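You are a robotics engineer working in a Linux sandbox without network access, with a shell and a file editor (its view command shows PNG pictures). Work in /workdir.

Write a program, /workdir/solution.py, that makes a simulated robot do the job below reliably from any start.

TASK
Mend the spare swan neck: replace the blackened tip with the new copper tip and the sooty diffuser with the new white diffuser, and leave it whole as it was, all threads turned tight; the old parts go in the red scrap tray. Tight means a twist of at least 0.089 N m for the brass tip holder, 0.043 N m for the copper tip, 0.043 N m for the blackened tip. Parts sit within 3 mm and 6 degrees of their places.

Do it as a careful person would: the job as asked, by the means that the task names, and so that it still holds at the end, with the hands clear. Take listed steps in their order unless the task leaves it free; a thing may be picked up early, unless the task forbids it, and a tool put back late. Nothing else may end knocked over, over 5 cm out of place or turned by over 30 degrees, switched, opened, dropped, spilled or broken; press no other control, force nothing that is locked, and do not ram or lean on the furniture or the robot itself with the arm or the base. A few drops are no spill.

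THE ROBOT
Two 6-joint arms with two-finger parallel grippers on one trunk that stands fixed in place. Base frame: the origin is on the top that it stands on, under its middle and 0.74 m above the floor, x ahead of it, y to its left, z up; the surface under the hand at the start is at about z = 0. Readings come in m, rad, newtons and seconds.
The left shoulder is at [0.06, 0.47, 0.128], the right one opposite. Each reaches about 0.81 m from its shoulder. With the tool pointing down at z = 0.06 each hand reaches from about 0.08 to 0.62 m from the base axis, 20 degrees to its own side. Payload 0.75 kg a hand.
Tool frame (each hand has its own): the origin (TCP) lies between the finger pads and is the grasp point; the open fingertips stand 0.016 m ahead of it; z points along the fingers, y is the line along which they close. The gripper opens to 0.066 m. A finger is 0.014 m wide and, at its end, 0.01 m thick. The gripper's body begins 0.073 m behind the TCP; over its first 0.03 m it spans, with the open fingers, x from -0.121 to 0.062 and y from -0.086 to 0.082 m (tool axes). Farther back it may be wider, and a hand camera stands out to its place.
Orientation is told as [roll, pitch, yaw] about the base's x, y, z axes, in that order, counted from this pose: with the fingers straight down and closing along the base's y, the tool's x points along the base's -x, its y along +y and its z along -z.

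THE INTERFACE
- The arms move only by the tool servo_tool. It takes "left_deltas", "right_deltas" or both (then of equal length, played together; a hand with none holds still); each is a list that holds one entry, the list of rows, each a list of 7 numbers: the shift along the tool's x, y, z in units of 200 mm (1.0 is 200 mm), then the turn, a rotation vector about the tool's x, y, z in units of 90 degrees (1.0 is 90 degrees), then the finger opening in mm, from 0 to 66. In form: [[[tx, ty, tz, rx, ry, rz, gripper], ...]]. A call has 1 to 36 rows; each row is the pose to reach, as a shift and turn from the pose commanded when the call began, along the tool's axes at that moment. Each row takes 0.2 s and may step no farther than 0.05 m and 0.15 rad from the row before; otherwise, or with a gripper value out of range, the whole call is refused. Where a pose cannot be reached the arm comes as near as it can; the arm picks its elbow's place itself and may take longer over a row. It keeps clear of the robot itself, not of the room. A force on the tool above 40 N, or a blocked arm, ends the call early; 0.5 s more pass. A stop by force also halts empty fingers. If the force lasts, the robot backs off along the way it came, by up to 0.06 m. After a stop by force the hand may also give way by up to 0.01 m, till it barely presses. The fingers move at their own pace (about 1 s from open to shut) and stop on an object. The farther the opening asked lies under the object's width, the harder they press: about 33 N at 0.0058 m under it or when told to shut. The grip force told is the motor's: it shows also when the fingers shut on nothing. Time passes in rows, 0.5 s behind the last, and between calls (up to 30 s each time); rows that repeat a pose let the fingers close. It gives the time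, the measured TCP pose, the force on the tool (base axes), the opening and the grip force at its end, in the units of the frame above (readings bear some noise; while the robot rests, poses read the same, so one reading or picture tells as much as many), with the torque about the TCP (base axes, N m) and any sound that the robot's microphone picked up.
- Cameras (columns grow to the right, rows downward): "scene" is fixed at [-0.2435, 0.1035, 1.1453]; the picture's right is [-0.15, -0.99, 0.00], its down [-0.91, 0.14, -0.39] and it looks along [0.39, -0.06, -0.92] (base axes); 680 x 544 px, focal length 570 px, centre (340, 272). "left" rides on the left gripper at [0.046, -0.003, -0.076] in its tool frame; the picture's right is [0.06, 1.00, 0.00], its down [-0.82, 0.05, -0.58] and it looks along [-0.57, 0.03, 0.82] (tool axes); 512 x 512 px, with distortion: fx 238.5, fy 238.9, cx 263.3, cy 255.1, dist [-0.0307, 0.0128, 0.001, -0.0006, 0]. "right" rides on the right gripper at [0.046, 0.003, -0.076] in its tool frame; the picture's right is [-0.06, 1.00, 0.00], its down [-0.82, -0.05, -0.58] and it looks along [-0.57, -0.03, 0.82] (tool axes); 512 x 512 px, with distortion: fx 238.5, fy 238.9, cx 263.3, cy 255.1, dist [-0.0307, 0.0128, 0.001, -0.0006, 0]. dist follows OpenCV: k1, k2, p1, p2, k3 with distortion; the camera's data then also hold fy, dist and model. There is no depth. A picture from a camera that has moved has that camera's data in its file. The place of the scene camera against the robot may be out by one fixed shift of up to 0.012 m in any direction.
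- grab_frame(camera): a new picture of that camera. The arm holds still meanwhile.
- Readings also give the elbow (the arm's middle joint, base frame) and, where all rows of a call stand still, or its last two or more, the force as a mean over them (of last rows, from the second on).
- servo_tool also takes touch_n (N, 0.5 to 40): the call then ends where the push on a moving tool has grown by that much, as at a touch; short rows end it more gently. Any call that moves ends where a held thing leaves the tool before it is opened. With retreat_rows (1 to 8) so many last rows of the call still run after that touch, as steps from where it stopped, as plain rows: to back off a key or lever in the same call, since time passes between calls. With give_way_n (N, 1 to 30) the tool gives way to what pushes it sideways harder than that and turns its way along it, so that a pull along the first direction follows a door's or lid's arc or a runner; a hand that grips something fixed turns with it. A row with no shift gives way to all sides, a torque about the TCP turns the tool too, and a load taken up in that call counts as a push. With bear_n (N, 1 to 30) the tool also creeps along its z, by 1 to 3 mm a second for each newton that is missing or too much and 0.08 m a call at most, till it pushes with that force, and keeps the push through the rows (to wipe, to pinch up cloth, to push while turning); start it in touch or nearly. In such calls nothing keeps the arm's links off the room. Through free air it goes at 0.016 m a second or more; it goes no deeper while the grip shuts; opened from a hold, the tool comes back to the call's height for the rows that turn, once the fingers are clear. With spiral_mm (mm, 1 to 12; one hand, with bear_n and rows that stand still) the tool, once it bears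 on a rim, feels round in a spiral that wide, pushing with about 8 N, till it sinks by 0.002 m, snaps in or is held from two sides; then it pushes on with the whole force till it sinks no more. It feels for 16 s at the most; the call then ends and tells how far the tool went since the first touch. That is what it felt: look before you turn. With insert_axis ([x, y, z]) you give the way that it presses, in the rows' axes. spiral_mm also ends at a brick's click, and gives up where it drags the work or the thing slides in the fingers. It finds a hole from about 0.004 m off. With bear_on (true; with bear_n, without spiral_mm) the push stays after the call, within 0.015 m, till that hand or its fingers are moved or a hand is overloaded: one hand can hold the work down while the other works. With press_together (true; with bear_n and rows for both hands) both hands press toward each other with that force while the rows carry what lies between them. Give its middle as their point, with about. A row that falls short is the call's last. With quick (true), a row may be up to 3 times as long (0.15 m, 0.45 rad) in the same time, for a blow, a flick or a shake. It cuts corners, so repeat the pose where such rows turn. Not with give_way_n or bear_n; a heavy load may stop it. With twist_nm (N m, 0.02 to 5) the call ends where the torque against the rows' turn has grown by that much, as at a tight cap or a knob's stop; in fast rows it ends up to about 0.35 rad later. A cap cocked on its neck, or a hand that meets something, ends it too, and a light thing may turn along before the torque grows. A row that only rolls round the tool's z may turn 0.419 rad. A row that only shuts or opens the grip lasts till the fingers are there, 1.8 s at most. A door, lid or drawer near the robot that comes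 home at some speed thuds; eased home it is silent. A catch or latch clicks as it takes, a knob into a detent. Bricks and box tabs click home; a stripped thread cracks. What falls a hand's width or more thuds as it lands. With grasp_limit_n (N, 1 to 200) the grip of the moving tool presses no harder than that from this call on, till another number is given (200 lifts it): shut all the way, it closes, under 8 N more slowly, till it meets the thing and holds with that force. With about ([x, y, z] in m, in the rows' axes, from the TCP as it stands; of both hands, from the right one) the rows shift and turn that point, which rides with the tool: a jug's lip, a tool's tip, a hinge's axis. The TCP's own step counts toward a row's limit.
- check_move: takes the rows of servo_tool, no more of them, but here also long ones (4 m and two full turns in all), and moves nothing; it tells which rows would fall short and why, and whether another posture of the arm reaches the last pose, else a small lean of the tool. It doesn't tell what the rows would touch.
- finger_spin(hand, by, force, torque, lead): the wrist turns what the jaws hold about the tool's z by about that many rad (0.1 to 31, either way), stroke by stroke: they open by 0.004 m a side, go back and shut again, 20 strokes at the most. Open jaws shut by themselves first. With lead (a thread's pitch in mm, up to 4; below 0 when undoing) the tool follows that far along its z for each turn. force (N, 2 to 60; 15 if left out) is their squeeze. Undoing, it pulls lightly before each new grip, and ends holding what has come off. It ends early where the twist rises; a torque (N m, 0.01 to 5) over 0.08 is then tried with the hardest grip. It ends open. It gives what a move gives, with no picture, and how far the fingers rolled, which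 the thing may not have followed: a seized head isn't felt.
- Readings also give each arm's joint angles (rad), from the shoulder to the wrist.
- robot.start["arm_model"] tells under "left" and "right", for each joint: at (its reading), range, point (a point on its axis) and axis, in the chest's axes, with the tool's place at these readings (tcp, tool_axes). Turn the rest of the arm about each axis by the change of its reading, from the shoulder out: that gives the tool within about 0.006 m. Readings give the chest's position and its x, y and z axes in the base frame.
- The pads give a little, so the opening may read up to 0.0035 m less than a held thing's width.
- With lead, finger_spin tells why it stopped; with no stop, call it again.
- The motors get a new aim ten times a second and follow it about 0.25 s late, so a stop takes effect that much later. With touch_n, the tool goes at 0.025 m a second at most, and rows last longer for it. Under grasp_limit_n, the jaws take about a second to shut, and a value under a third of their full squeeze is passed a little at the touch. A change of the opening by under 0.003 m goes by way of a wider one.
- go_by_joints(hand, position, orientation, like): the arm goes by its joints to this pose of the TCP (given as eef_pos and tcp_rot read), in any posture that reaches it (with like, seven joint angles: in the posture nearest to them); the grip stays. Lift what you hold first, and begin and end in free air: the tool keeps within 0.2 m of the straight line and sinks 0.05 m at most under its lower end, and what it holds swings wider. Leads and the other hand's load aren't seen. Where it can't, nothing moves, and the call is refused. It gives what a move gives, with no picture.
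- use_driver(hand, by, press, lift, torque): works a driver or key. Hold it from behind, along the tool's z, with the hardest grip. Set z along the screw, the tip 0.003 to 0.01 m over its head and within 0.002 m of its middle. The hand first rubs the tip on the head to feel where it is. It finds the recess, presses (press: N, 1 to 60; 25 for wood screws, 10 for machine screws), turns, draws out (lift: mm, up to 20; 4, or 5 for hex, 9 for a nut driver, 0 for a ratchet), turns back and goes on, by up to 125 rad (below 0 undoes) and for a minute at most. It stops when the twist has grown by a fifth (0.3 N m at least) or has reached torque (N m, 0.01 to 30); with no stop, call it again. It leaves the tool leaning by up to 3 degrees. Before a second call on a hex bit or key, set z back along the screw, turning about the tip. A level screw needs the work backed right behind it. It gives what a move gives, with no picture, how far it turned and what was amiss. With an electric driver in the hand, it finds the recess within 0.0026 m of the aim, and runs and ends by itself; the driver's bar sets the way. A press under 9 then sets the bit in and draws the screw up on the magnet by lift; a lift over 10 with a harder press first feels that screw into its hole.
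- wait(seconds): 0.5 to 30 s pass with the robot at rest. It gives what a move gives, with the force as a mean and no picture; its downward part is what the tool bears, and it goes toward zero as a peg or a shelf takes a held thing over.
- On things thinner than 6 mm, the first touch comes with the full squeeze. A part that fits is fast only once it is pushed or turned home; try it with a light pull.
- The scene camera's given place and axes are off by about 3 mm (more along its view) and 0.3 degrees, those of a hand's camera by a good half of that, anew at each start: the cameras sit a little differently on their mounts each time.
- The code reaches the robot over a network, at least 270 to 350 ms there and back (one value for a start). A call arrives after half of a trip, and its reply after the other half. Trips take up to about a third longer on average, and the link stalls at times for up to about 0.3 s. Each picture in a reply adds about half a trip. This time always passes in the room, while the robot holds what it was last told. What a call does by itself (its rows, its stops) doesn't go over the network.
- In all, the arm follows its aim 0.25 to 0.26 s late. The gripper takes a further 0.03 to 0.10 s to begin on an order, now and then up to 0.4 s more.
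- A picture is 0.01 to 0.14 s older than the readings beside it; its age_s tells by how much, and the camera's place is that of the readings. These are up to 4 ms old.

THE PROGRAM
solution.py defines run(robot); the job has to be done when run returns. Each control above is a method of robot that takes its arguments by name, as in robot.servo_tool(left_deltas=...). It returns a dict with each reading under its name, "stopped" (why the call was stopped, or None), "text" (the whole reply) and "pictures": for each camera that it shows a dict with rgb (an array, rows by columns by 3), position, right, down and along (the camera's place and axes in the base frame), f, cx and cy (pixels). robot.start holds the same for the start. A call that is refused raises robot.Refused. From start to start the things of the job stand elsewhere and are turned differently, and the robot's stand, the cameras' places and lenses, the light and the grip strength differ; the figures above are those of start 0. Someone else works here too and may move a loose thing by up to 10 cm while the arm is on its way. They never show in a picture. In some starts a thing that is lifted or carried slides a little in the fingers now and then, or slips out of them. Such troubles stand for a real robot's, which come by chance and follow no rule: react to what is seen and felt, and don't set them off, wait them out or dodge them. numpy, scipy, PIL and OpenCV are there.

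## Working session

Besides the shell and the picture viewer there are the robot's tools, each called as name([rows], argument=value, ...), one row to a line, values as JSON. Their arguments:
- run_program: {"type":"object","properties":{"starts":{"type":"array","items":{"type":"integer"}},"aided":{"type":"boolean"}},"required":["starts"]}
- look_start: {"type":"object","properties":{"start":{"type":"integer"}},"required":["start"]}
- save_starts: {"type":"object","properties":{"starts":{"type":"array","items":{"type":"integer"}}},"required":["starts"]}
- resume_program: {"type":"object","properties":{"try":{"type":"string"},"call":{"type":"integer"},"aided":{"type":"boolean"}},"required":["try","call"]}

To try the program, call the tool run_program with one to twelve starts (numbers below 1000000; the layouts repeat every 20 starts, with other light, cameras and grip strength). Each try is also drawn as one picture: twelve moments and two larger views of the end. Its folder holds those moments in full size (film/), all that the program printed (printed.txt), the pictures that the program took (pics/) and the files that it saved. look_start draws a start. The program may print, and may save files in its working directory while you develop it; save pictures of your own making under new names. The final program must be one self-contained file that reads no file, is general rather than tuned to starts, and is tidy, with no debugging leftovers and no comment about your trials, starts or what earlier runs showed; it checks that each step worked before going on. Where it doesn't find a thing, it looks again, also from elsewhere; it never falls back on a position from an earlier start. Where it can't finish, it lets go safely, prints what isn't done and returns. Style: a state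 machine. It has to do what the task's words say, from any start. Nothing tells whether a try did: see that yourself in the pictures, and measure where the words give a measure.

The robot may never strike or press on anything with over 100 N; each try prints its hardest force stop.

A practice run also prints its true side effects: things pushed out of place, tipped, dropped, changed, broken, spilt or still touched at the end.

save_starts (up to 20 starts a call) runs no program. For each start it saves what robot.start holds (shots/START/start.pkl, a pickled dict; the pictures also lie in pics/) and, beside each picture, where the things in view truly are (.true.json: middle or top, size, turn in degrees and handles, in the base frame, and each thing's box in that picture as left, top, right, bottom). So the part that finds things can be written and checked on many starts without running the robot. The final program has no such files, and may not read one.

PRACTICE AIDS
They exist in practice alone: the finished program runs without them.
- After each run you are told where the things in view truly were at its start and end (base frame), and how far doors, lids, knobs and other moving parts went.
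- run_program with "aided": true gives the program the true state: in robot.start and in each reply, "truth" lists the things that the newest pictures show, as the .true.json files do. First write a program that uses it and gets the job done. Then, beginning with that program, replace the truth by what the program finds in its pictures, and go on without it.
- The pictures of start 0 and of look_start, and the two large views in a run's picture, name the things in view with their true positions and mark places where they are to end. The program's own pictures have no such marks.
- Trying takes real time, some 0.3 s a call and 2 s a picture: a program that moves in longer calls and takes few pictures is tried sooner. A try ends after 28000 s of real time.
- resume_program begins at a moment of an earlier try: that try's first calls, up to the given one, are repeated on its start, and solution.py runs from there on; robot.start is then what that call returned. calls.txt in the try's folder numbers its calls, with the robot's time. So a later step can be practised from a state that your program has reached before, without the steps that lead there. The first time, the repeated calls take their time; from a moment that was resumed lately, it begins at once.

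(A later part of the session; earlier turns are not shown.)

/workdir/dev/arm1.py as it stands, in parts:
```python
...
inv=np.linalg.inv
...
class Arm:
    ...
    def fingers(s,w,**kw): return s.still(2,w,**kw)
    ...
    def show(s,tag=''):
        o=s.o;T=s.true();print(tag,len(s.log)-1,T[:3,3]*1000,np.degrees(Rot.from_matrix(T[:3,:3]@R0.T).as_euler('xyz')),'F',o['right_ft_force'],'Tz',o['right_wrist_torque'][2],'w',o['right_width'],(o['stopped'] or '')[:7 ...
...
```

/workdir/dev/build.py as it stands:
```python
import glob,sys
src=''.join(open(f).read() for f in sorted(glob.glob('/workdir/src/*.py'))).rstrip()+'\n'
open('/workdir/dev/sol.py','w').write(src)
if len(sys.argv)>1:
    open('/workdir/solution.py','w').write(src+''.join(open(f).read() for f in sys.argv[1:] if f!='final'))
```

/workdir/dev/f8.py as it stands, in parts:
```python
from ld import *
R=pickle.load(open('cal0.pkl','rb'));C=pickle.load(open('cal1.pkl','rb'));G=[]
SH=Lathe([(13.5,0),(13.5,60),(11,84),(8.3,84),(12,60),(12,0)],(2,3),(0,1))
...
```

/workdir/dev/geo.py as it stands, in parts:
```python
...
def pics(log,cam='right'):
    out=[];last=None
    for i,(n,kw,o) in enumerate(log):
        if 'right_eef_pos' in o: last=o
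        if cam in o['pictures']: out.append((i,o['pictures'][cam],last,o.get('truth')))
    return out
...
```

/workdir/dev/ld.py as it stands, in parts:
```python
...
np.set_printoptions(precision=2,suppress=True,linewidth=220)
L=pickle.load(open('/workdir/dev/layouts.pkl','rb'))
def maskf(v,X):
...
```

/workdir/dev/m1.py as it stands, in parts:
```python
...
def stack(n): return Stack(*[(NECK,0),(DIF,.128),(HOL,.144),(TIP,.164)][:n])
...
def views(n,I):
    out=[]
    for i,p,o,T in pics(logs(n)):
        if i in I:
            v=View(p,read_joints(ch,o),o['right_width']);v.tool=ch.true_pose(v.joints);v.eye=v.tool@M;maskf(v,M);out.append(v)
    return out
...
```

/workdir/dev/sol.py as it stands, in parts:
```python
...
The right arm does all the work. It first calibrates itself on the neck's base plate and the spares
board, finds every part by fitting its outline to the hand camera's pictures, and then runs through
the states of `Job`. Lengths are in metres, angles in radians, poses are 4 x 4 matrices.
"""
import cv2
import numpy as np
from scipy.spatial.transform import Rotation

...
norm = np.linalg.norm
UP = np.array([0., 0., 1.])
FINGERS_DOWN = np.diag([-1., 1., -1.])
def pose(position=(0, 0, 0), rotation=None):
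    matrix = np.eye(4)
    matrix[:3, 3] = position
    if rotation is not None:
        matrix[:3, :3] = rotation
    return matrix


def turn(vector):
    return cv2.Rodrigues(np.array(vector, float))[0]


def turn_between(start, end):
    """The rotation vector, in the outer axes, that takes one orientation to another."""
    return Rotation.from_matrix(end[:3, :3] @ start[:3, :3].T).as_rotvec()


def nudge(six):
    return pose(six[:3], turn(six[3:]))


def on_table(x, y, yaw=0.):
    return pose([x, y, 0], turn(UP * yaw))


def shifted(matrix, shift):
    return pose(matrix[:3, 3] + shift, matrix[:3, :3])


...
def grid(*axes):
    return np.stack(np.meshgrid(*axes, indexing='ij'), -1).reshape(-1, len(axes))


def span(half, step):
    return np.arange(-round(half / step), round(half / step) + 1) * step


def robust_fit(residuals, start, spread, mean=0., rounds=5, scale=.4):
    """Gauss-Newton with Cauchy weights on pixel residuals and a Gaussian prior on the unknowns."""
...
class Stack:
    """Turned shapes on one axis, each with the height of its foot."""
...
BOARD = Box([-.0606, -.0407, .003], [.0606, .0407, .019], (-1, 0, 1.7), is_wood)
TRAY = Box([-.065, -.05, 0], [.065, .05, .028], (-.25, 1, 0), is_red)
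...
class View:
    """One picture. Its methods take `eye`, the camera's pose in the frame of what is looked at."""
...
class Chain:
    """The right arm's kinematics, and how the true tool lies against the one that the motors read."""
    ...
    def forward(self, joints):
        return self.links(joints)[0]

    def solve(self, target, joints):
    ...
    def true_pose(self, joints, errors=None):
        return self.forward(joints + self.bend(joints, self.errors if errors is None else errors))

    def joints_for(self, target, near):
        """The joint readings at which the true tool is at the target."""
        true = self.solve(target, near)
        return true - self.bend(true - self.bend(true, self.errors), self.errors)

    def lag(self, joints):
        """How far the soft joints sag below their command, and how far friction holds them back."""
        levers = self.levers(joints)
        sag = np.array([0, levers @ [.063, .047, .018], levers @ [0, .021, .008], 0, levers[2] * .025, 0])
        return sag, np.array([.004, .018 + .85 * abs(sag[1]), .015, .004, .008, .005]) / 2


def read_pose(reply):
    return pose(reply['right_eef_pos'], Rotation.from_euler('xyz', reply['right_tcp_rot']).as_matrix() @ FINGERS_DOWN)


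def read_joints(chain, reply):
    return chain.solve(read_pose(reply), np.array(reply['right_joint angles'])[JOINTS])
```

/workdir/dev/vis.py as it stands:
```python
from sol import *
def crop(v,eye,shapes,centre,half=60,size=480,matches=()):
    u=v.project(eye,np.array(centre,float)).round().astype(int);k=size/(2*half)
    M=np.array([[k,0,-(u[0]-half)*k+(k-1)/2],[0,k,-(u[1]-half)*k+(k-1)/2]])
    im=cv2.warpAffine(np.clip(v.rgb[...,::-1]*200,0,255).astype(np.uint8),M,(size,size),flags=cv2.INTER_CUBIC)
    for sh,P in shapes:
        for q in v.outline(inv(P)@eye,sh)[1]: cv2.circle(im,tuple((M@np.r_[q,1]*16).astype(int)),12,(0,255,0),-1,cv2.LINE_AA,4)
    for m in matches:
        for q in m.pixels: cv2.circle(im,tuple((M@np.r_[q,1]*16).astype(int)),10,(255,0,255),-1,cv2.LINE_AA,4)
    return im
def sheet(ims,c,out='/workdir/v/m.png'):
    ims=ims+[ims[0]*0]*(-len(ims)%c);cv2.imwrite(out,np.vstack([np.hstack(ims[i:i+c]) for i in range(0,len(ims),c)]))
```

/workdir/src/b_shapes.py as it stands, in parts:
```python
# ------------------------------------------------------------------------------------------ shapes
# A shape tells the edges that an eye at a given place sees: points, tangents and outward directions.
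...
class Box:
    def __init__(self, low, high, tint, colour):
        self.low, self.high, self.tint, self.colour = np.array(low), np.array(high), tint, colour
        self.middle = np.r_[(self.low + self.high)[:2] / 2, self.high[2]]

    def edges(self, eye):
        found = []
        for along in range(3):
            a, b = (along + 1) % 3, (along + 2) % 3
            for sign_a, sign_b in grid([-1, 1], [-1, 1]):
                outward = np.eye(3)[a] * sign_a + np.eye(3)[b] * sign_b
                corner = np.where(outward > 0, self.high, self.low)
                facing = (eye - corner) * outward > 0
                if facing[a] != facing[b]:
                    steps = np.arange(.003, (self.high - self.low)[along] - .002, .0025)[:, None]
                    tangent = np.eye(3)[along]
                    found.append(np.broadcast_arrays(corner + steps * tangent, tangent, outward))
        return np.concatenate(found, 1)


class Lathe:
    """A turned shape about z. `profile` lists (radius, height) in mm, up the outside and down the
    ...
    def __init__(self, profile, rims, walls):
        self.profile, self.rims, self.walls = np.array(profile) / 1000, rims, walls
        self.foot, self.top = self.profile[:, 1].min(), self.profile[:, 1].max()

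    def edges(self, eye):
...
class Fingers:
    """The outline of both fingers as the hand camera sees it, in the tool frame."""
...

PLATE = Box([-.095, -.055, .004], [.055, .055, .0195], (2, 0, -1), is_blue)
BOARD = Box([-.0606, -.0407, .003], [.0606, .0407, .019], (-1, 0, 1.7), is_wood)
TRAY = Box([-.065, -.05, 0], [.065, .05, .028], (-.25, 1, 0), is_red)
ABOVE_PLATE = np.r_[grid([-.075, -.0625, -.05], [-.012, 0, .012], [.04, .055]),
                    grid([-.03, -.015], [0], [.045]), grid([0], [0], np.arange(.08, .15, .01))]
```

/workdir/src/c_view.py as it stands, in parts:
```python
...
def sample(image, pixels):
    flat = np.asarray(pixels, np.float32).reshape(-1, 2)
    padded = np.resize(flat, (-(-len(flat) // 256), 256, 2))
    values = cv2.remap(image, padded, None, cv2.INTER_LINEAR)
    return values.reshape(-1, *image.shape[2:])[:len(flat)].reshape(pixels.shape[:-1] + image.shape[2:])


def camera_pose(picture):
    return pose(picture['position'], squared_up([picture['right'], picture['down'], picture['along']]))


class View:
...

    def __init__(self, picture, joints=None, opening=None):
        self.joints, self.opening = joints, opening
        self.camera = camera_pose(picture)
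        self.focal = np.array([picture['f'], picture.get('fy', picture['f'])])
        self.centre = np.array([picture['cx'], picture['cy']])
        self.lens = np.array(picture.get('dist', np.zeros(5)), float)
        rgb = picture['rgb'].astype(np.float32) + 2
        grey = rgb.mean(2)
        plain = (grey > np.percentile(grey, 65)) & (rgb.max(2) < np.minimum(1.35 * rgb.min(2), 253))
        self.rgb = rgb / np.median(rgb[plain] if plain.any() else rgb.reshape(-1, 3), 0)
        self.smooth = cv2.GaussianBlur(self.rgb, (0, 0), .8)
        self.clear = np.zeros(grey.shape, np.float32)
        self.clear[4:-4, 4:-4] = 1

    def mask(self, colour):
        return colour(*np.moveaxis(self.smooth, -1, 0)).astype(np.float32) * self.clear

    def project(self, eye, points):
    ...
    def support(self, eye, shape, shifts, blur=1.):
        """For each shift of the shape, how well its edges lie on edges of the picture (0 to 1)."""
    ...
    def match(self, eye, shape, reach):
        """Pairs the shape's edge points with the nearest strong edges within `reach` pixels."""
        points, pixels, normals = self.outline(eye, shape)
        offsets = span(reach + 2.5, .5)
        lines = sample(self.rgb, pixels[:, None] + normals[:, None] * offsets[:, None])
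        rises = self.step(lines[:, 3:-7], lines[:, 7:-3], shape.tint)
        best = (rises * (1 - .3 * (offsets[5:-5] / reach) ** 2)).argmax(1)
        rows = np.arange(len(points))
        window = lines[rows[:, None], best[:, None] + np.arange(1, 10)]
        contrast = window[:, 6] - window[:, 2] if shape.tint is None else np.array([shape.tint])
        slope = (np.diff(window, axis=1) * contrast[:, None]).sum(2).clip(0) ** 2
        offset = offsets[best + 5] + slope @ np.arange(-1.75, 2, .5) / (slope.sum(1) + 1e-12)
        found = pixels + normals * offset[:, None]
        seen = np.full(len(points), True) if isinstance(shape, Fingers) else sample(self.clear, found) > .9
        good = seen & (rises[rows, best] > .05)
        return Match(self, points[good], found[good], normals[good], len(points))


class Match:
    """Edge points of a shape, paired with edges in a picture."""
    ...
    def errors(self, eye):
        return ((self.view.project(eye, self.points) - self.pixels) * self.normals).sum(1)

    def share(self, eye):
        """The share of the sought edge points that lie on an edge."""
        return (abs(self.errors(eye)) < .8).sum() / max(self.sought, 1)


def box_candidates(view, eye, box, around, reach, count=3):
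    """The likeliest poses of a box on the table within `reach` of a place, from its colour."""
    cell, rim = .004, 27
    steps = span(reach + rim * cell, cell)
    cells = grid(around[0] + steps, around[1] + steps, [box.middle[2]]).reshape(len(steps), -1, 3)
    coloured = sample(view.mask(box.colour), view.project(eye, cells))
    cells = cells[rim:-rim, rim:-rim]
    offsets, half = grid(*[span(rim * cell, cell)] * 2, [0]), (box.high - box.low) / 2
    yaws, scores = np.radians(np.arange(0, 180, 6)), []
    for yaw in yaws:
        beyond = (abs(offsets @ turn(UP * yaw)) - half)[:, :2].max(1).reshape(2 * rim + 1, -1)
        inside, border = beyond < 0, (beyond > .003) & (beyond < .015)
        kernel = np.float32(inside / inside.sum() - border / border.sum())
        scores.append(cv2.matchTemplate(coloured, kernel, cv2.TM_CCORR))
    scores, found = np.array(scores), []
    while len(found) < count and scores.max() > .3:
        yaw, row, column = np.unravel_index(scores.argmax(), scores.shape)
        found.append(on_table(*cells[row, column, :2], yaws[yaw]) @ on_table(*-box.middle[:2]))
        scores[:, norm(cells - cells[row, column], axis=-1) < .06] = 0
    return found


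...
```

```bash
cd /workdir; python3 - <<'E'
p='src/b_shapes.py';s=open(p).read()
s=s.replace('''    def edges(self, eye):
        found = []
        for along in range(3):''','''    def distance(self, points):
        return np.maximum(self.low - points, points - self.high).max(-1)

    def edges(self, eye):
        found = []
        for along in range(3):''')
s=s.replace("    def __init__(self, low, high, tint, colour):","    def __init__(self, low, high, tint=None, colour=None):")
s=s.replace('''        self.foot, self.top = self.profile[:, 1].min(), self.profile[:, 1].max()
''','''        self.radius, self.top = self.profile.max(0)
        self.bounds = Box([-self.radius, -self.radius, 0], [self.radius, self.radius, self.top])

    def hoop(self, share, height):
        angles = np.linspace(0, 2 * np.pi, 12, endpoint=False)
        return share * self.radius * np.stack([np.cos(angles), np.sin(angles), 0 * angles], 1) + height * UP
''')
s=s.replace('''

PLATE = Box''','''

def is_brass(red, green, blue):
    return (red > 1.1 * green) & (green > 1.5 * blue)


def is_dark(red, green, blue):
    return red + green + blue < 1.35


def is_pale(red, green, blue):
    return (np.maximum(red, blue) < 1.25 * np.minimum(red, blue)) & (green > .45)


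def is_steel(red, green, blue):
    return (np.maximum(red, blue) < 1.4 * np.minimum(red, blue)) & (green < .9)


PLATE = Box''')
s+='''CLAMP = Box([-.11, -.028, 0], [-.035, .028, .062])
TUBE = Box([-.045, -.014, 0], [.014, .014, .128])

NECK = Lathe([(13.5, 103), (13.5, 112), (10.8, 112), (10.8, 128), (4, 128), (4, 149), (3.3, 150), (0, 150), (0, 103)],
             rims=(0, 1, 2, 3, 6), walls=(0, 2, 4))
DIFFUSER = Lathe([(9.8, 0), (9.8, 16), (4.6, 16), (4.6, 0)], rims=(0, 1, 2), walls=(0,))
HOLDER = Lathe([(6.9, 0), (6.9, 8), (8, 8), (8, 18), (6.9, 18), (6.9, 26), (3.5, 26), (3.5, 0)],
               rims=(0, 5, 6), walls=(0, 4))
TIP = Lathe([(3, 0), (3, 6), (4.9, 6), (4.9, 25), (3.2, 30), (0, 30), (0, 0)], rims=(2, 4), walls=(0, 2, 3))
SHROUD = Lathe([(13.7, 0), (13.8, 59), (10.95, 84), (8.3, 84), (11, 59), (11, 0)], rims=(0, 2, 3), walls=(0, 1))
'''
open(p,'w').write(s)

p='src/c_view.py';s=open(p).read()
s=s.replace('''    def __init__(self, picture, joints=None, opening=None):
        self.joints, self.opening = joints, opening
        self.camera = camera_pose(picture)
''','''    def __init__(self, picture, joints, opening):
        self.joints, self.fingers = joints, Fingers(opening)
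        self.tool = self.camera = None
''')
s=s.replace('''    def mask(self, colour):''','''    def eye(self, place):
        return inv(place) @ self.camera

    def cover(self, corners):
        """Leaves a polygon of the picture out of account."""
        covered = cv2.fillPoly(np.zeros(self.clear.shape, np.uint8), [corners.round().astype(np.int32)], 1)
        self.clear[cv2.dilate(covered, np.ones((7, 7))) > 0] = 0

    def cover_fingers(self, mount):
        for side, sign in zip(self.fingers.sides, (-1, 1)):
            outer, tip, heel, inner = self.project(mount, side)
            far = [self.centre[0] + sign * 2000, 900]
            self.cover(np.array([4 * outer - 3 * tip, tip, heel, 4 * inner - 3 * heel, far]))

    def cover_shape(self, eye, shape):
        pixels = self.project(eye, np.r_[shape.hoop(1, 0), shape.hoop(1, shape.top)])
        self.cover(cv2.convexHull(np.float32(pixels))[:, 0])

    def mask(self, colour):''')
s=s.replace('''        seen = np.full(len(points), True) if isinstance(shape, Fingers) else sample(self.clear, found) > .9
        good = seen & (rises[rows, best] > .05)
        return Match(self, points[good], found[good], normals[good], len(points))''','''        seen = (sample(self.clear, pixels) > .9) | isinstance(shape, Fingers)
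        good = seen & (rises[rows, best] > .05)
        return Match(self, points[good], found[good], normals[good], max(seen.sum(), len(points) / 2, 1))''')
s=s.replace("/ max(self.sought, 1)","/ self.sought")
s=s.replace("cells = grid(around[0] + steps, around[1] + steps, [box.middle[2]])","cells = (grid(steps, steps, [box.middle[2]]) + around)")
s=s.replace("found.append(on_table(*cells[row, column, :2], yaws[yaw]) @ on_table(*-box.middle[:2]))","found.append(pose(cells[row, column], turn(UP * yaws[yaw])) @ pose(-box.middle))")
i=s.index('def box_candidates');j=s.index('# ------------------------------------------------------------------------------------------',i) if '# ------------------------------------------------------------------------------------------' in s[i:] else len(s)
s=s[:i]+'''def fit(views, shape, place, spread, reaches=(3, 2, 1.5), start=np.zeros(6)):
    """Moves a shape, by about `spread` at most, till its outline fits. Gives its pose and its matches."""
    x = start
    for reach in reaches:
        matches = [view.match(view.eye(place @ nudge(x)), shape, reach) for view in views]
        x = robust_fit(lambda y: np.concatenate([match.errors(match.view.eye(place @ nudge(y))) for match in matches]),
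                       x, np.add(spread, 1e-6), rounds=3, scale=reach / 5)
    return place @ nudge(x), matches


def locate(views, shape, place, reach, tilt=0.):
    """Searches a box round a place for a shape. Gives its pose and the share of its edges that show there."""
    nearest = min(norm(view.eye(place)[:3, 3] - shape.top * UP) for view in views)
    shifts = grid(*[span(half, 1.3 * nearest / views[0].focal[0]) for half in reach])
    scores = sum(view.support(view.eye(place), shape, shifts, 1.3) for view in views)
    spread = np.r_[np.divide(reach, 2), tilt, tilt, 0]
    place, matches = fit(views, shape, place, spread, start=np.r_[shifts[scores.argmax()], 0, 0, 0])
    return place, np.mean([match.share(match.view.eye(place)) for match in matches])


def scan(view, shape, colour, places):
    """The pose of an upright shape at whichever of these places fits best, and the share of its edges there."""
    eye = view.camera
    hoops = view.project(eye, places[:, None] + shape.hoop(.8, .8 * shape.top))
    coloured = sample(view.mask(colour), hoops).mean(1)
    places, coloured = places[coloured > .3], coloured[coloured > .3]
    scores = coloured * np.concatenate([[]] + [view.support(view.eye(pose(some[0])), shape, some - some[0], 1.3)
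                                               for some in tiles(places)])
    found = [(None, 0.)]
    while len(found) < 5 and scores.any():
        best = places[scores.argmax()]
        found.append(locate([view], shape, pose(best), (.003, .003, 0)))
        scores[norm(places - best, axis=1) < .012] = 0
    return max(found, key=lambda candidate: candidate[1])


def box_candidates(view, box, around, reach, count=3):
    """The likeliest poses of a box on the table within `reach` of a place, from its colour."""
    cell, rim = .004, 27
    steps = span(reach + rim * cell, cell)
    cells = (grid(steps, steps, [box.middle[2]]) + around).reshape(len(steps), -1, 3)
    coloured = sample(view.mask(box.colour), view.project(view.camera, cells))
    cells = cells[rim:-rim, rim:-rim]
    offsets, half = grid(*[span(rim * cell, cell)] * 2, [0]), (box.high - box.low) / 2
    yaws, scores = np.radians(np.arange(0, 180, 6)), []
    for yaw in yaws:
        beyond = (abs(offsets @ turn(UP * yaw)) - half)[:, :2].max(1).reshape(2 * rim + 1, -1)
        inside, border = beyond < 0, (beyond > .003) & (beyond < .015)
        kernel = np.float32(inside / inside.sum() - border / border.sum())
        scores.append(cv2.matchTemplate(coloured, kernel, cv2.TM_CCORR))
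    scores, found = np.array(scores), []
    while len(found) < count and scores.max() > .3:
        yaw, row, column = np.unravel_index(scores.argmax(), scores.shape)
        found.append(pose(cells[row, column], turn(UP * yaws[yaw])) @ pose(-box.middle))
        scores[:, norm(cells - cells[row, column], axis=-1) < .06] = 0
    return found


def half_turned(box, place):
    return place @ pose(2 * box.middle * [1, 1, 0], turn(UP * np.pi))


def spot_box(view, box, around, reach, tilt=0.):
    """The pose of a box in one picture, or None. `tilt` allows for a camera whose pose is only roughly known."""
    best, most = None, .5
    for place in box_candidates(view, box, around, reach):
        place, (match,) = fit([view], box, place, [.02, .02, tilt / 8, tilt, tilt, .2], (7, 5, 3, 2))
        if match.share(view.eye(place)) > most:
            best, most = place, match.share(view.eye(place))
    if box is PLATE and best is not None:
        blue = view.mask(is_blue)
        ways = best, half_turned(box, best)
        return min(ways, key=lambda way: sample(blue, view.project(view.eye(way), ABOVE_PLATE)).mean())
    return best


'''
open(p,'w').write(s)
E
tail -5 src/c_view.py; head -3 src/d_chain.py; tail -12 src/d_chain.py
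```

```text
        ways = best, half_turned(box, best)
        return min(ways, key=lambda way: sample(blue, view.project(view.eye(way), ABOVE_PLATE)).mean())
    return best


# --------------------------------------------------------------------------------------------- arm

JOINTS = [0, 1, 3, 4, 5, 6]
        sag = np.array([0, levers @ [.063, .047, .018], levers @ [0, .021, .008], 0, levers[2] * .025, 0])
        return sag, np.array([.004, .018 + .85 * abs(sag[1]), .015, .004, .008, .005]) / 2


def read_pose(reply):
    return pose(reply['right_eef_pos'], Rotation.from_euler('xyz', reply['right_tcp_rot']).as_matrix() @ FINGERS_DOWN)


def read_joints(chain, reply):
    return chain.solve(read_pose(reply), np.array(reply['right_joint angles'])[JOINTS])
```

```bash
cd /workdir; python3 - <<'E'
p='src/c_view.py';s=open(p).read()
i=s.index('def scan(');j=s.index('def box_candidates')
s=s[:i]+'''def scan(view, shape, colour, tiles):
    """Searches the table, a tile round each of these poses. Gives the likeliest pose and its share of edges."""
    mask, square, hoop = view.mask(colour), grid(*[span(TILE / 2, .002)] * 2, [0]), shape.hoop(.8, .8 * shape.top)
    candidates = []
    for tile in tiles:
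        eye, shifts = view.eye(tile), square @ tile[:3, :3]
        coloured = sample(mask, view.project(eye, shifts[:, None] + hoop)).mean(1)
        shifts, coloured = shifts[coloured > .3], coloured[coloured > .3]
        if len(shifts):
            scores = coloured * view.support(eye, shape, shifts, 1.3)
            candidates.append((scores.max(), tile @ pose(shifts[scores.argmax()])))
    candidates.sort(key=lambda candidate: -candidate[0])
    found = [locate([view], shape, place, (.003, .003, .002)) for _, place in candidates[:4]]
    return max(found, key=lambda result: result[1], default=(None, 0.))


'''+s[j:]
s=s.replace("pictures\n\n\ndef sample","pictures\n\nTILE = .05\n\n\ndef sample")
open(p,'w').write(s)
E
cat > src/e_arm.py <<'E'
class Trouble(Exception):
    """A step has not worked."""


class Slipped(Trouble):
    """The part has left the fingers."""


class Arm:
    """The right arm. Its targets are joint readings; `stance` gives them for a true pose of the tool."""

    def __init__(self, robot):
        self.robot, self.reply, self.chain = robot, robot.start, Chain(robot.start)
        self.opening = 66.
        self.command = None  # the joints last commanded, unknown after a stop
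        self.least_width = 0.  # fingers that read less than this have lost their part

    @property
    def joints(self):
        return read_joints(self.chain, self.reply)

    @property
    def tool(self):
        return self.chain.true_pose(self.joints)

    @property
    def width(self):
        return self.reply['right_width']

    def azimuth(self, point):
        return np.arctan2(*(point - self.chain.shoulder)[1::-1])

    def stance(self, point, roll=0., lean=0., held=(0, 0, 0)):
        """Puts `held`, a point of the tool frame, at `point`. The fingers point down, rolled clockwise
        out of the arm's plane and leaning forward, away from the camera."""
        azimuth = self.azimuth(point)
        rotation = turn(UP * (azimuth - roll)) @ turn([0, -lean, 0]) @ FINGERS_DOWN
        target = pose(point - rotation @ held, rotation)
        return self.chain.joints_for(target, np.array([azimuth, .2, 1.4, 0, 1.5, roll]))

    def offset(self, joints, shift):
        return self.chain.joints_for(shifted(self.chain.true_pose(joints), shift), joints)

    def line(self, start, end, step):
        """Joints along a straight line of the tool, in steps that one row can take."""
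        joints = np.r_[start[:5], 0]
        first, last = self.chain.forward(joints), self.chain.forward(np.r_[end[:5], 0])
        shift, swing, roll = last[:3, 3] - first[:3, 3], turn_between(first, last), end[5] - start[5]
        count = int(np.ceil(max(1, norm(shift) / step, (norm(swing) + abs(roll)) / .11)))
        path = []
        for share in np.arange(1, count + 1) / count:
            joints = self.chain.solve(pose(first[:3, 3] + share * shift, turn(share * swing) @ first[:3, :3]), joints)
            path.append(joints + ROLL * (start[5] + share * roll))
        return path

    def rows(self, path):
        if self.command is None:
            self.relax()
        origin = inv(self.chain.forward(self.command))
        moves = [origin @ self.chain.forward(joints) for joints in path]
        return [[np.r_[move[:3, 3] / .2, turn_between(np.eye(3), move) / (np.pi / 2), self.opening].tolist()
                 for move in moves]]

    def reaches(self, *targets):
        """Whether the arm can go through these targets without meeting the robot or the end of a joint."""
        path, start = [], self.joints
        for target in targets:
            path += self.line(start, target, .03)
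            start = target
        commands = [joints - self.chain.lag(joints)[0] for joints in path[::-1][::len(path) // 30 + 1][::-1]]
        return 'every row is in reach' in self.robot.check_move(right_deltas=self.rows(commands))['text']

    def relax(self):
        """Commands the pose that the arm is in, so that it presses on nothing."""
        command = self.joints - self.chain.lag(self.joints)[0]
        tool = self.chain.forward(command)
        self.reply = self.robot.go_by_joints(
            hand='right', position=tool[:3, 3].tolist(), like=np.insert(command, 2, 0).tolist(),
            orientation=Rotation.from_matrix(tool[:3, :3] @ FINGERS_DOWN).as_euler('xyz').tolist())
        self.command = command

    def play(self, path, **limits):
        """Sends these commands, and tells whether they ran to their end."""
        for first in range(0, len(path), 36):
            part = path[first:first + 36]
            self.reply = self.robot.servo_tool(right_deltas=self.rows(part), **limits)
            stop, short = self.reply['stopped'], 'out of reach' in self.reply['text']
            self.command = None if stop or short else part[-1]
            if self.least_width and (self.width < self.least_width or 'left the tool' in (stop or '')):
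                raise Slipped('the part has slipped out of the fingers')
            if short or stop and not limits:
                raise Trouble(f'the arm was held up ({stop or "out of reach"})')
            if stop:
                return False
        return True

    def fingers(self, opening):
        """Opens the fingers to so many metres; 0 grips with the whole force."""
        self.opening, self.least_width = opening * 1000, 0.
        self.reply = self.robot.servo_tool(right_deltas=[[[0.] * 6 + [self.opening]] * 2])
        if self.reply['stopped']:
            self.command = None

    def glide(self, target, step=.03, **limits):
        """Goes straight to a target, leading each joint by its sag and its friction."""
        previous, sense, path = self.joints, np.zeros(6), []
        for joints in self.line(previous, target, step):
            sense, previous = np.clip(sense + (joints - previous) / .002, -1, 1), joints
            sag, friction = self.chain.lag(joints)
            path.append(joints - sag + sense * friction)
        return self.play(path if limits else path + [path[-1]] * 2 + [target - sag], **limits)

    def settle(self, target, step=.01):
        """Repeats a glide till the tool rests within a fraction of a millimetre of the target."""
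        for attempt in range(12):
            self.glide(target, step)
            miss = self.tool[:3, 3] - self.chain.true_pose(target)[:3, 3]
            if norm(miss * [1, 1, .6]) < .0006 + .00005 * attempt:
                return
        raise Trouble('the hand does not come to its place')

    def rise(self, height, step=.01):
        self.glide(self.offset(self.joints, UP * height), step)

    def roll(self, angle, rise=0., rate=.14, **limits):
        """Turns the tool clockwise about its own axis, which stays where it was commanded."""
        if self.command is None:
            self.relax()
        change = self.offset(self.command, UP * rise) - self.command + ROLL * angle
        count = int(np.ceil(max(1, abs(angle) / rate)))
        return self.play([self.command + change * (row + 1) / count for row in range(count)], **limits)


E
sed -i 's/^JOINTS = \[0, 1, 3, 4, 5, 6\]/JOINTS = [0, 1, 3, 4, 5, 6]\nROLL = np.eye(6)[5]/' src/d_chain.py
cat > src/f_sight.py <<'E'
# ------------------------------------------------------------------------------------------- sight


class Sight:
    """The right hand's camera, and the calibration that its pictures give."""

    def __init__(self, arm):
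        self.arm = arm
        self.mount = inv(read_pose(arm.reply)) @ camera_pose(arm.reply['pictures']['right'])

    def aim(self, view):
        view.tool = self.arm.chain.true_pose(view.joints)
        view.camera = view.tool @ self.mount

    def look(self):
        view = View(self.arm.robot.grab_frame(camera='right')['pictures']['right'], self.arm.joints, self.arm.width)
        view.cover_fingers(self.mount)
        self.aim(view)
        return view

    def find_mount(self, views):
        """Finds the camera's place on the tool from where the fingers show."""
        shifts = grid(*[span(.006, .00075)] * 3)
        scores = sum(view.support(self.mount, view.fingers, shifts, 2) for view in views)
        given, x = self.mount, np.r_[-shifts[scores.argmax()] @ self.mount[:3, :3], 0, 0, 0]
        for reach in (4, 3, 2):
            matches = [view.match(given @ nudge(x), view.fingers, reach) for view in views]
            x = robust_fit(lambda y: np.concatenate([match.errors(given @ nudge(y)) for match in matches]),
                           x, [.007] * 3 + [.005] * 3)
        self.mount = given @ nudge(x)

    def calibrate(self, views, neck, board):
        """Fits the arm's errors, the camera's mount and the poses of neck and board to these views."""
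        chain, mount, shapes = self.arm.chain, self.mount, (PLATE, BOARD, Stack((NECK, 0), (SHROUD, .112)))
        places, pairs = [], []
        for index, (box, rough) in enumerate(((PLATE, neck), (BOARD, board))):
            spots = [(view, spot_box(view, box, rough[:3, 3] * [1, 1, 0], .09, tilt=.1)) for view in views]
            spots = [(view, place) for view, place in spots if place is not None]
            if len(spots) < 4:
                raise Trouble('the neck or the board shows in too few pictures')
            way = max((place[:3, 0] for _, place in spots), key=lambda x: sum(x @ place[:3, 0] for _, place in spots))
            spots = [(view, place if place[:3, 0] @ way > 0 else half_turned(box, place)) for view, place in spots]
            pairs += [(index, view.match(view.eye(place), box, 2)) for view, place in spots]
            places.append(on_table(*np.median([place[:2, 3] for _, place in spots], 0), np.arctan2(way[1], way[0])))
        fingers = [view.match(mount, view.fingers, 2) for view in views]

        def unpack(x):
            plate, spares = (place @ nudge(np.insert(y, 3, [0, 0])) for place, y in zip(places, x[14:].reshape(2, 4)))
            cameras = {view: chain.true_pose(view.joints, x[:8]) @ mount @ nudge(x[8:14]) for view in views}
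            return (plate, spares, plate), cameras

        def residuals(x):
            poses, cameras = unpack(x)
            return np.concatenate([match.errors(inv(poses[index]) @ cameras[match.view]) for index, match in pairs]
                                  + [match.errors(mount @ nudge(x[8:14])) for match in fingers])

        spread = [.09] + [.15] * 7 + [.006] * 3 + [.009] * 3 + [.15, .15, .01, .6] * 2
        x = np.r_[chain.errors, np.zeros(14)]
        for scale in (20, 2):
            x = robust_fit(residuals, x, spread, rounds=3, scale=scale)
        for reach in (4, 3, 2):
            poses, cameras = unpack(x)
            pairs = [(index, view.match(inv(poses[index]) @ cameras[view], shape, reach))
                     for view in views for index, shape in enumerate(shapes)]
            x = robust_fit(residuals, x, spread, rounds=2, scale=reach / 5)
        poses, cameras = unpack(x)
        for index in range(len(shapes)):
            shares = [match.share(inv(poses[index]) @ cameras[match.view]) for shape, match in pairs if shape == index]
            if np.percentile(shares, 40) < .45:
                raise Trouble('the pictures of neck and board do not agree')
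        chain.errors, self.mount = x[:8], mount @ nudge(x[8:14])
        for view in views:
            self.aim(view)
        return poses[:2]


E
python3 dev/build.py; cd dev; cat > t14.py <<'E'
from sol import *
import pickle,time,types
from geo import pics
np.set_printoptions(precision=2,suppress=True,linewidth=220)
L=pickle.load(open('layouts.pkl','rb'))
def load(r):
    log=pickle.load(open(f'../runs/030_start{r}/log.pkl','rb'));arm=Arm(types.SimpleNamespace(start=log[0][2]));s=Sight(arm);P=pics(log)
    V=[View(p,read_joints(arm.chain,o),o['right_width']) for i,p,o,_ in P];s.find_mount(V[:2]+V[3:4]);V=V[2:]
    for v in V: v.cover_fingers(s.mount);s.aim(v)
    return arm,s,V
if __name__=='__main__':
  for r in (1, 3, 7, 9, 10, 11, 13, 14, 16, 19, 25, 38):
    arm,s,V=load(r);m0=s.mount;T=L[r%20]
    n=spot_box(V[1],PLATE,np.array([.2,-.1,0]),.2,.1);b=spot_box(V[1],BOARD,np.array([.15,-.25,0]),.2,.1)
    if n is None or b is None: print(r,'lookout',n is None,b is None);n=pose(T['nickel gas shroud']['centre']);b=pose(T['spares board']['centre'])
    R=[]
    for sub in (range(18),(1,3,5,7,8,10,11,12,14,16)):
        arm.chain.errors=np.zeros(8);s.mount=m0;t=time.time()
        for v in V: s.aim(v)
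        N,B=s.calibrate([V[k] for k in sub],n,b)
        q=R[0][0] if R else arm.stance(N[:3,3]+UP*.18,1.);q2=R[0][1] if R else arm.stance(B[:3,3]+UP*.04)
        R.append((q,q2,inv(N)@arm.chain.true_pose(q),inv(B)@arm.chain.true_pose(q2)))
        print(r,np.degrees(arm.chain.errors),(inv(m0)@s.mount)[:3,3]*1000,N[2,3]*1000//.1/10,B[2,3]*1000//.1/10,'%.0fs'%(time.time()-t),end=' ')
    print('\n     diff',*[np.r_[(R[1][k]-R[0][k])[:3,3]*1000,np.degrees(turn_between(R[0][k],R[1][k]))] for k in(2,3)])
    tiles=[pose(c) for c in grid(np.arange(0,.36,TILE),np.arange(-.6,.05,TILE),[0])]
    for v in V: s.aim(v)
    t=time.time();F=[scan(V[k],TIP,is_copper,tiles) for k in(1,12,14,16)]
    print('     tip',[(np.round((f[0][:2,3]-T['copper tip']['centre'][:2])*1000).tolist(),round(float(f[1]),2)) if f[1] else None for f in F],'%.1fs'%(time.time()-t),end=' ')
    t=time.time();F=[scan(V[k],DIFFUSER,is_pale,[shifted(x,UP*.02) for x in tiles]) for k in(1,14)]
    print('dif',[(np.round((f[0][:2,3]-T['white diffuser']['centre'][:2])*1000).tolist(),round(float(f[1]),2)) if f[1] else None for f in F],'%.1fs'%(time.time()-t))
    F=[spot_box(v,TRAY,np.array([.15,.15,0]),.15) for v in V];print('     tray',[(k,np.round((f[:2,3]-T['red scrap tray']['centre'][:2])*1000).tolist()) for k,f in enumerate(F) if f is not None])
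E
time python3 -u t14.py
```

```text
1 [-0.04  1.08 -0.91 -1.87  0.84 -1.06 -1.35  2.15] [-0.21 -0.35 -0.09] -1.6 -2.8 14s 1 [ 0.12  1.5  -3.72 -1.86  0.69 -1.09 -2.03 11.64] [-0.12 -0.38 -0.09] -3.0 -3.8 7s 
     diff [ 0.14 -0.17  0.3  -0.02  0.01  0.03] [ 3.5  -1.87  2.51 -0.23 -0.48 -0.02]
     tip [([0.0, 2.0], 0.78), ([1.0, 3.0], 0.63), ([-1.0, 1.0], 0.86), None] 0.4s dif [([-0.0, 1.0], 0.82), ([-1.0, 0.0], 0.82)] 1.7s
     tray [(0, [5.0, -7.0]), (3, [18.0, -16.0]), (5, [4.0, 1.0]), (6, [3.0, 1.0]), (9, [2.0, -11.0]), (10, [6.0, 0.0]), (11, [7.0, -0.0]), (12, [3.0, -5.0])]
3 [-0.27  0.83 -0.8  -0.66  2.46 -1.87 -1.35  1.34] [-0.15 -0.38  0.16] -1.5 -2.4 13s 3 [-0.25  0.78 -0.36 -0.65  2.32 -1.82 -1.13  0.19] [-0.15 -0.37  0.16] -2.3 -3.2 7s 
     diff [ 0.17  0.15 -0.01 -0.   -0.01 -0.  ] [-0.92 -0.31  0.03  0.    0.04 -0.04]
     tip [([-7.0, 2.0], 0.96), ([-7.0, 2.0], 0.9), ([-10.0, 5.0], 0.44), ([-6.0, 1.0], 0.84)] 0.5s dif [([-6.0, 1.0], 0.83), ([-7.0, -0.0], 0.83)] 1.8s
     tray [(0, [-2.0, 0.0]), (5, [-2.0, 1.0]), (6, [-4.0, 2.0]), (10, [-4.0, 1.0]), (11, [-0.0, 1.0]), (12, [-2.0, 0.0])]
7 [-0.36  0.81 -0.82  2.09 -2.16 -1.08 -1.73  0.64] [-0.18 -0.4  -0.18] -1.4 -1.7 13s 7 [-0.1   1.07 -1.73  2.08 -2.2  -1.1  -2.14  3.58] [-0.18 -0.41 -0.18] -2.0 -2.1 7s 
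     diff [ 0.04 -0.09  0.18  0.   -0.02  0.  ] [ 1.11 -0.49  0.72 -0.07 -0.11  0.03]
     tip [([5.0, 5.0], 0.89), ([6.0, 4.0], 0.91), ([0.0, 3.0], 0.5), ([6.0, 4.0], 0.96)] 0.5s dif [([6.0, 4.0], 0.83), ([6.0, 3.0], 0.82)] 1.7s
     tray [(3, [3.0, 1.0]), (4, [3.0, 5.0]), (5, [1.0, 5.0]), (6, [2.0, 2.0]), (8, [-0.0, 3.0]), (9, [0.0, -5.0]), (11, [2.0, 6.0]), (12, [1.0, 4.0])]
9 [-0.06  1.2  -0.31 -3.55  1.03 -0.4  -1.49  0.09] [-0.23 -0.33 -0.1 ] -1.6 -2.4 14s 9 [ 0.13  1.58 -3.35 -3.52  0.79 -0.44 -2.06 10.58] [-0.18 -0.38 -0.05] -3.4 -3.7 8s 
     diff [ 0.34  0.09  0.3  -0.03 -0.    0.03] [ 3.59 -1.72  2.77 -0.23 -0.59 -0.05]Traceback (most recent call last):
  File "/workdir/dev/t14.py", line 28, in <module>
    print('     tip',[(np.round((f[0][:2,3]-T['copper tip']['centre'][:2])*1000).tolist(),round(float(f[1]),2)) if f[1] else None for f in F],'%.1fs'%(time.time()-t),end=' ')
                                            ~^^^^^^^^^^^^^^
KeyError: 'copper tip'

real	1m41.113s
user	1m49.675s
sys	0m1.364s
```

```bash
cd /workdir; python3 - <<'E'
p='src/f_sight.py';s=open(p).read()
s=s.replace('''        spread = [.09] + [.15] * 7 + [.006] * 3 + [.009] * 3 + [.15, .15, .01, .6] * 2
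        x = np.r_[chain.errors, np.zeros(14)]
''','''        spread = [.02] + [.15] * 5 + [.003] * 2 + [.006] * 3 + [.009] * 3 + [.15, .15, .01, .6] * 2
        x = usual = np.r_[np.zeros(6), BENDING, np.zeros(14)]
''').replace("x, spread, rounds=3, scale=scale)","x, spread, usual, rounds=3, scale=scale)").replace("x, spread, rounds=2, scale=reach / 5)","x, spread, usual, rounds=2, scale=reach / 5)")
open(p,'w').write(s)
p='src/d_chain.py';s=open(p).read()
s=s.replace("ROLL = np.eye(6)[5]","ROLL = np.eye(6)[5]\nBENDING = [-.026, .017]")
open(p,'w').write(s)
import pickle,glob
L=pickle.load(open('dev/layouts.pkl','rb'))
for f in glob.glob('runs/030_*/log.pkl'):
    r=int(f.split('start')[1].split('/')[0])%20
    for n,kw,o in pickle.load(open(f,'rb')):
        for t in o.get('truth',[]): L[r].setdefault(t['name'],t)
pickle.dump(L,open('dev/layouts.pkl','wb'))
print({k:v.get('copper tip',{}).get('centre') for k,v in L.items()})
E
python3 dev/build.py; cd dev; sed -i 's/for r in (1, 3, 7, 9, 10, 11, 13, 14, 16, 19, 25, 38)/for r in (1, 9, 10, 11, 13, 14, 16, 19, 25, 38)/' t14.py; time python3 -u t14.py
```

```text
{0: [0.055, -0.324, 0.015], 1: [0.062, -0.344, 0.015], 2: [0.087, -0.198, 0.015], 3: [0.13, -0.366, 0.015], 4: [0.038, -0.262, 0.015], 5: [0.127, -0.135, 0.015], 6: [0.222, -0.339, 0.015], 7: [0.205, -0.198, 0.015], 8: [0.052, -0.332, 0.015], 9: [0.088, -0.199, 0.015], 10: [0.071, -0.27, 0.015], 11: [0.123, -0.095, 0.015], 12: [0.114, -0.117, 0.015], 13: [0.203, -0.233, 0.015], 14: [0.021, -0.265, 0.015], 15: [0.085, -0.346, 0.015], 16: [0.156, -0.348, 0.015], 17: [0.207, -0.204, 0.015], 18: [0.061, -0.223, 0.015], 19: [0.071, -0.324, 0.029]}
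1 [-0.    1.12 -0.6  -1.87  0.86 -1.06 -1.41  0.99] [-0.21 -0.35 -0.09] -1.6 -2.8 14s 1 [ 0.01  1.25 -0.55 -1.84  0.75 -1.07 -1.61  1.  ] [-0.14 -0.35 -0.09] -2.3 -3.5 7s 
     diff [ 0.1  -0.09  0.08 -0.02  0.01  0.03] [-0.2  -0.02  0.2   0.04  0.03 -0.  ]
     tip [([0.0, 2.0], 0.78), ([0.0, 1.0], 0.8), ([-1.0, 1.0], 0.82), None] 0.4s dif [([0.0, -0.0], 0.82), ([-1.0, -0.0], 0.82)] 1.7s
     tray [(0, [6.0, -7.0]), (3, [5.0, -0.0]), (5, [5.0, 1.0]), (6, [4.0, 1.0]), (10, [5.0, 1.0]), (11, [7.0, -0.0]), (12, [4.0, -4.0]), (15, [-34.0, 3.0])]
9 [-0.01  1.19 -0.55 -3.55  1.01 -0.4  -1.47  0.96] [-0.24 -0.33 -0.1 ] -1.7 -2.5 13s 9 [ 0.01  1.33 -0.56 -3.53  0.93 -0.39 -1.67  1.04] [-0.2  -0.34 -0.07] -2.3 -3.0 7s 
     diff [ 0.1   0.05  0.15 -0.02 -0.    0.03] [-0.16 -0.04  0.07  0.03  0.01 -0.02]
     tip [None, None, None, ([3.0, -3.0], 0.92)] 0.3s dif [([1.0, -4.0], 0.81), ([1.0, -4.0], 0.86)] 1.6s
     tray [(4, [10.0, -1.0]), (5, [6.0, -4.0]), (8, [6.0, -7.0]), (10, [8.0, -1.0]), (17, [9.0, -5.0])]
10 [-0.04  0.7  -0.91  3.37  0.96  0.57 -1.31  0.96] [-0.27 -0.17 -0.05] -2.0 -2.8 13s 10 [-0.03  0.85 -0.98  3.42  0.95  0.56 -1.43  0.98] [-0.35 -0.2  -0.02] -2.4 -3.0 7s 
     diff [ 0.12  0.11 -0.02 -0.05  0.   -0.03] [-0.22 -0.13 -0.04  0.05  0.03 -0.02]
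     tip [([-4.0, 6.0], 0.74), ([-5.0, 5.0], 0.83), ([-5.0, 6.0], 0.5), ([-4.0, 5.0], 0.65)] 0.4s dif [([-6.0, 6.0], 0.85), ([-7.0, 6.0], 0.78)] 1.7s
     tray [(0, [-13.0, 6.0]), (3, [-11.0, 2.0]), (4, [-10.0, 6.0]), (8, [-14.0, 5.0]), (10, [-14.0, 6.0]), (17, [-12.0, 4.0])]
11 [-0.02  1.1  -0.89 -0.42  2.47  0.62 -1.26  1.07] [ 0.04 -0.24  0.22] -2.5 -3.3 13s 11 [-0.02  1.21 -0.94 -0.4   2.51  0.63 -1.48  1.04] [ 0.05 -0.21  0.28] -2.4 -3.1 7s 
     diff [-0.02  0.13  0.16 -0.01  0.02 -0.  ] [ 0.22 -0.28 -0.2   0.01  0.04 -0.01]
     tip [None, None, None, None] 0.3s dif [([-6.0, 2.0], 0.81), ([-7.0, 1.0], 0.82)] 1.7s
     tray [(0, [-6.0, 1.0]), (2, [-2.0, 2.0]), (3, [-2.0, 2.0]), (11, [-2.0, -3.0]), (17, [-7.0, -3.0])]
13 [-0.03  0.31 -0.81  4.98  0.84 -1.58 -1.11  0.97] [-0.26 -0.39 -0.17] -2.1 -3.0 13s 13 [-0.02  0.47 -0.94  5.04  0.91 -1.55 -1.33  0.99] [-0.32 -0.41 -0.16] -2.0 -2.6 7s 
     diff [ 0.15  0.11 -0.02 -0.03  0.05 -0.06] [ 0.01 -0.23 -0.38  0.05  0.05 -0.03]
     tip [([-9.0, 9.0], 0.92), ([-10.0, 9.0], 0.94), ([-11.0, 9.0], 0.96), None] 0.5s dif [([-10.0, 7.0], 0.86), ([-10.0, 8.0], 0.81)] 2.0s
     tray [(0, [-20.0, 6.0]), (1, [-32.0, -11.0]), (3, [-15.0, 4.0]), (12, [-19.0, 8.0]), (17, [-21.0, 5.0])]
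14 [-0.01  1.36 -1.   -3.64  3.24  0.54 -2.    0.99] [-0.22 -0.01  0.05] -1.3 -1.8 13s 14 [ 0.    1.26 -0.79 -3.61  3.    0.65 -1.69  1.02] [-0.23  0.02  0.06] -2.6 -3.1 7s 
     diff [ 0.24 -0.2   0.03 -0.02  0.02 -0.02] [-0.65  0.19  0.56 -0.02 -0.06 -0.01]
     tip [None, ([-2.0, 1.0], 0.59), None, ([-1.0, -0.0], 0.8)] 0.5s dif [([-5.0, -1.0], 0.82), ([-5.0, -1.0], 0.84)] 1.8s
     tray [(0, [4.0, -1.0]), (3, [-11.0, -15.0]), (4, [6.0, -1.0]), (8, [2.0, -10.0]), (10, [1.0, -1.0]), (12, [3.0, -1.0])]
16 [-0.03  0.74 -0.82 -0.67  1.04 -1.55 -1.35  1.02] [-0.26 -0.17  0.18] -1.5 -2.3 13s 16 [-0.01  0.88 -0.9  -0.71  1.05 -1.48 -1.44  0.98] [-0.31 -0.18  0.22] -1.9 -2.5 7s 
     diff [ 0.01 -0.15  0.1   0.03 -0.03 -0.01] [-0.01  0.13  0.04 -0.03  0.04 -0.03]
     tip [([-3.0, 2.0], 0.88), ([-2.0, 1.0], 0.88), None, ([-2.0, 1.0], 0.96)] 0.4s dif [([-2.0, 1.0], 0.86), ([-2.0, 0.0], 0.81)] 1.7s
     tray [(0, [1.0, -0.0]), (3, [14.0, -17.0]), (4, [3.0, 1.0]), (5, [-1.0, -2.0]), (6, [1.0, 2.0]), (8, [-1.0, -7.0]), (10, [-1.0, 1.0]), (11, [3.0, 1.0]), (12, [1.0, 2.0]), (15, [1.0, -1.0]), (17, [1.0, -1.0])]
19 [-0.    0.83 -0.54 -2.37 -0.82  0.23 -1.41  1.04] [-0.1  -0.2   0.26] -2.0 -2.9 13s 19 [ 0.01  0.92 -0.51 -2.36 -0.89  0.22 -1.47  0.98] [-0.09 -0.18  0.25] -2.6 -3.1 7s 
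     diff [ 0.1   0.07  0.07 -0.01 -0.01  0.02] [-0.25  0.09 -0.08  0.02  0.02  0.05]
     tip [([3.0, -4.0], 0.81), ([2.0, -3.0], 0.79), ([5.0, -3.0], 0.66), ([-1.0, -2.0], 0.75)] 0.7s dif [([5.0, 0.0], 0.81), ([4.0, -1.0], 0.81)] 1.7s
     tray [(0, [11.0, -3.0]), (1, [4.0, -9.0]), (5, [8.0, -3.0]), (6, [9.0, 0.0]), (8, [6.0, -8.0]), (9, [6.0, -7.0]), (10, [11.0, -1.0]), (11, [14.0, -2.0]), (12, [11.0, -1.0]), (15, [13.0, -7.0]), (17, [11.0, -4.0])]
25 [-0.01  1.22 -0.88 -3.36  0.93 -1.67 -1.6   1.02] [-0.35 -0.4   0.1 ] -2.2 -2.7 13s 25 [ 0.01  1.29 -0.82 -3.34  0.82 -1.7  -1.64  1.01] [-0.32 -0.38  0.09] -2.9 -3.3 7s 
     diff [ 0.15  0.01  0.02 -0.02  0.01 -0.01] [-0.33 -0.14  0.14  0.02  0.01  0.01]
     tip [None, ([4.0, -3.0], 1.0), ([3.0, -4.0], 1.0), None] 0.4s dif [([2.0, -3.0], 0.84), ([2.0, -3.0], 0.84)] 1.6s
     tray [(3, [9.0, -2.0]), (4, [10.0, -2.0]), (8, [5.0, -5.0]), (11, [9.0, -2.0]), (15, [4.0, -6.0]), (17, [5.0, -6.0])]
38 [-0.02  0.43 -0.79  2.39 -0.55 -1.57 -1.28  0.97] [-0.16 -0.03  0.09] -2.0 -2.6 13s Traceback (most recent call last):
  File "/workdir/dev/t14.py", line 20, in <module>
    N,B=s.calibrate([V[k] for k in sub],n,b)
        ~~~~~~~~~~~^^^^^^^^^^^^^^^^^^^^^^^^^
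  File "/workdir/dev/sol.py", line 722, in calibrate
    raise Trouble('the pictures of neck and board do not agree')
sol.Trouble: the pictures of neck and board do not agree

real	4m9.244s
user	4m32.302s
sys	0m1.923s
```

```bash
cd /workdir; python3 - <<'E'
p='src/f_sight.py';s=open(p).read()
s=s.replace("            if np.percentile(shares, 40) < .45:","            if np.greater(shares, .4).sum() < 5:")
open(p,'w').write(s)
E
python3 dev/build.py; cd dev; cat > t15.py <<'E'
from t14 import *
from vis import crop,sheet
C=pickle.load(open('cal1.pkl','rb'));ims=[]
for r in (9,11,14,25,38,1):
    arm,s,V=load(r);X,y,E,P,Q=C[r];T=L[r%20]
    p=np.array(T['copper tip']['centre'])+np.r_[(Q[1][:2,3]-T['white diffuser']['centre'][:2]),0]
    for k in (0,1,2,5,10,12,14,16):
        v=V[k];v.camera=E[k];u=v.project(E[k],p);im=crop(v,E[k],[],p,half=16,size=200)
        c=sample(v.smooth,u+grid(span(5,1),span(5,1)));c=c[np.argsort(-c[:,0]/(c[:,1]+.01))[10]]
        cv2.putText(im,'%d/%d %.2f %.2f %.2f'%(r,k,c[0],c[0]/(c[1]+.001),c[1]/(c[2]+.001)),(2,14),0,.45,(0,255,0));ims.append(im)
sheet(ims,8)
E
python3 t15.py
```

```text
(no output)
```

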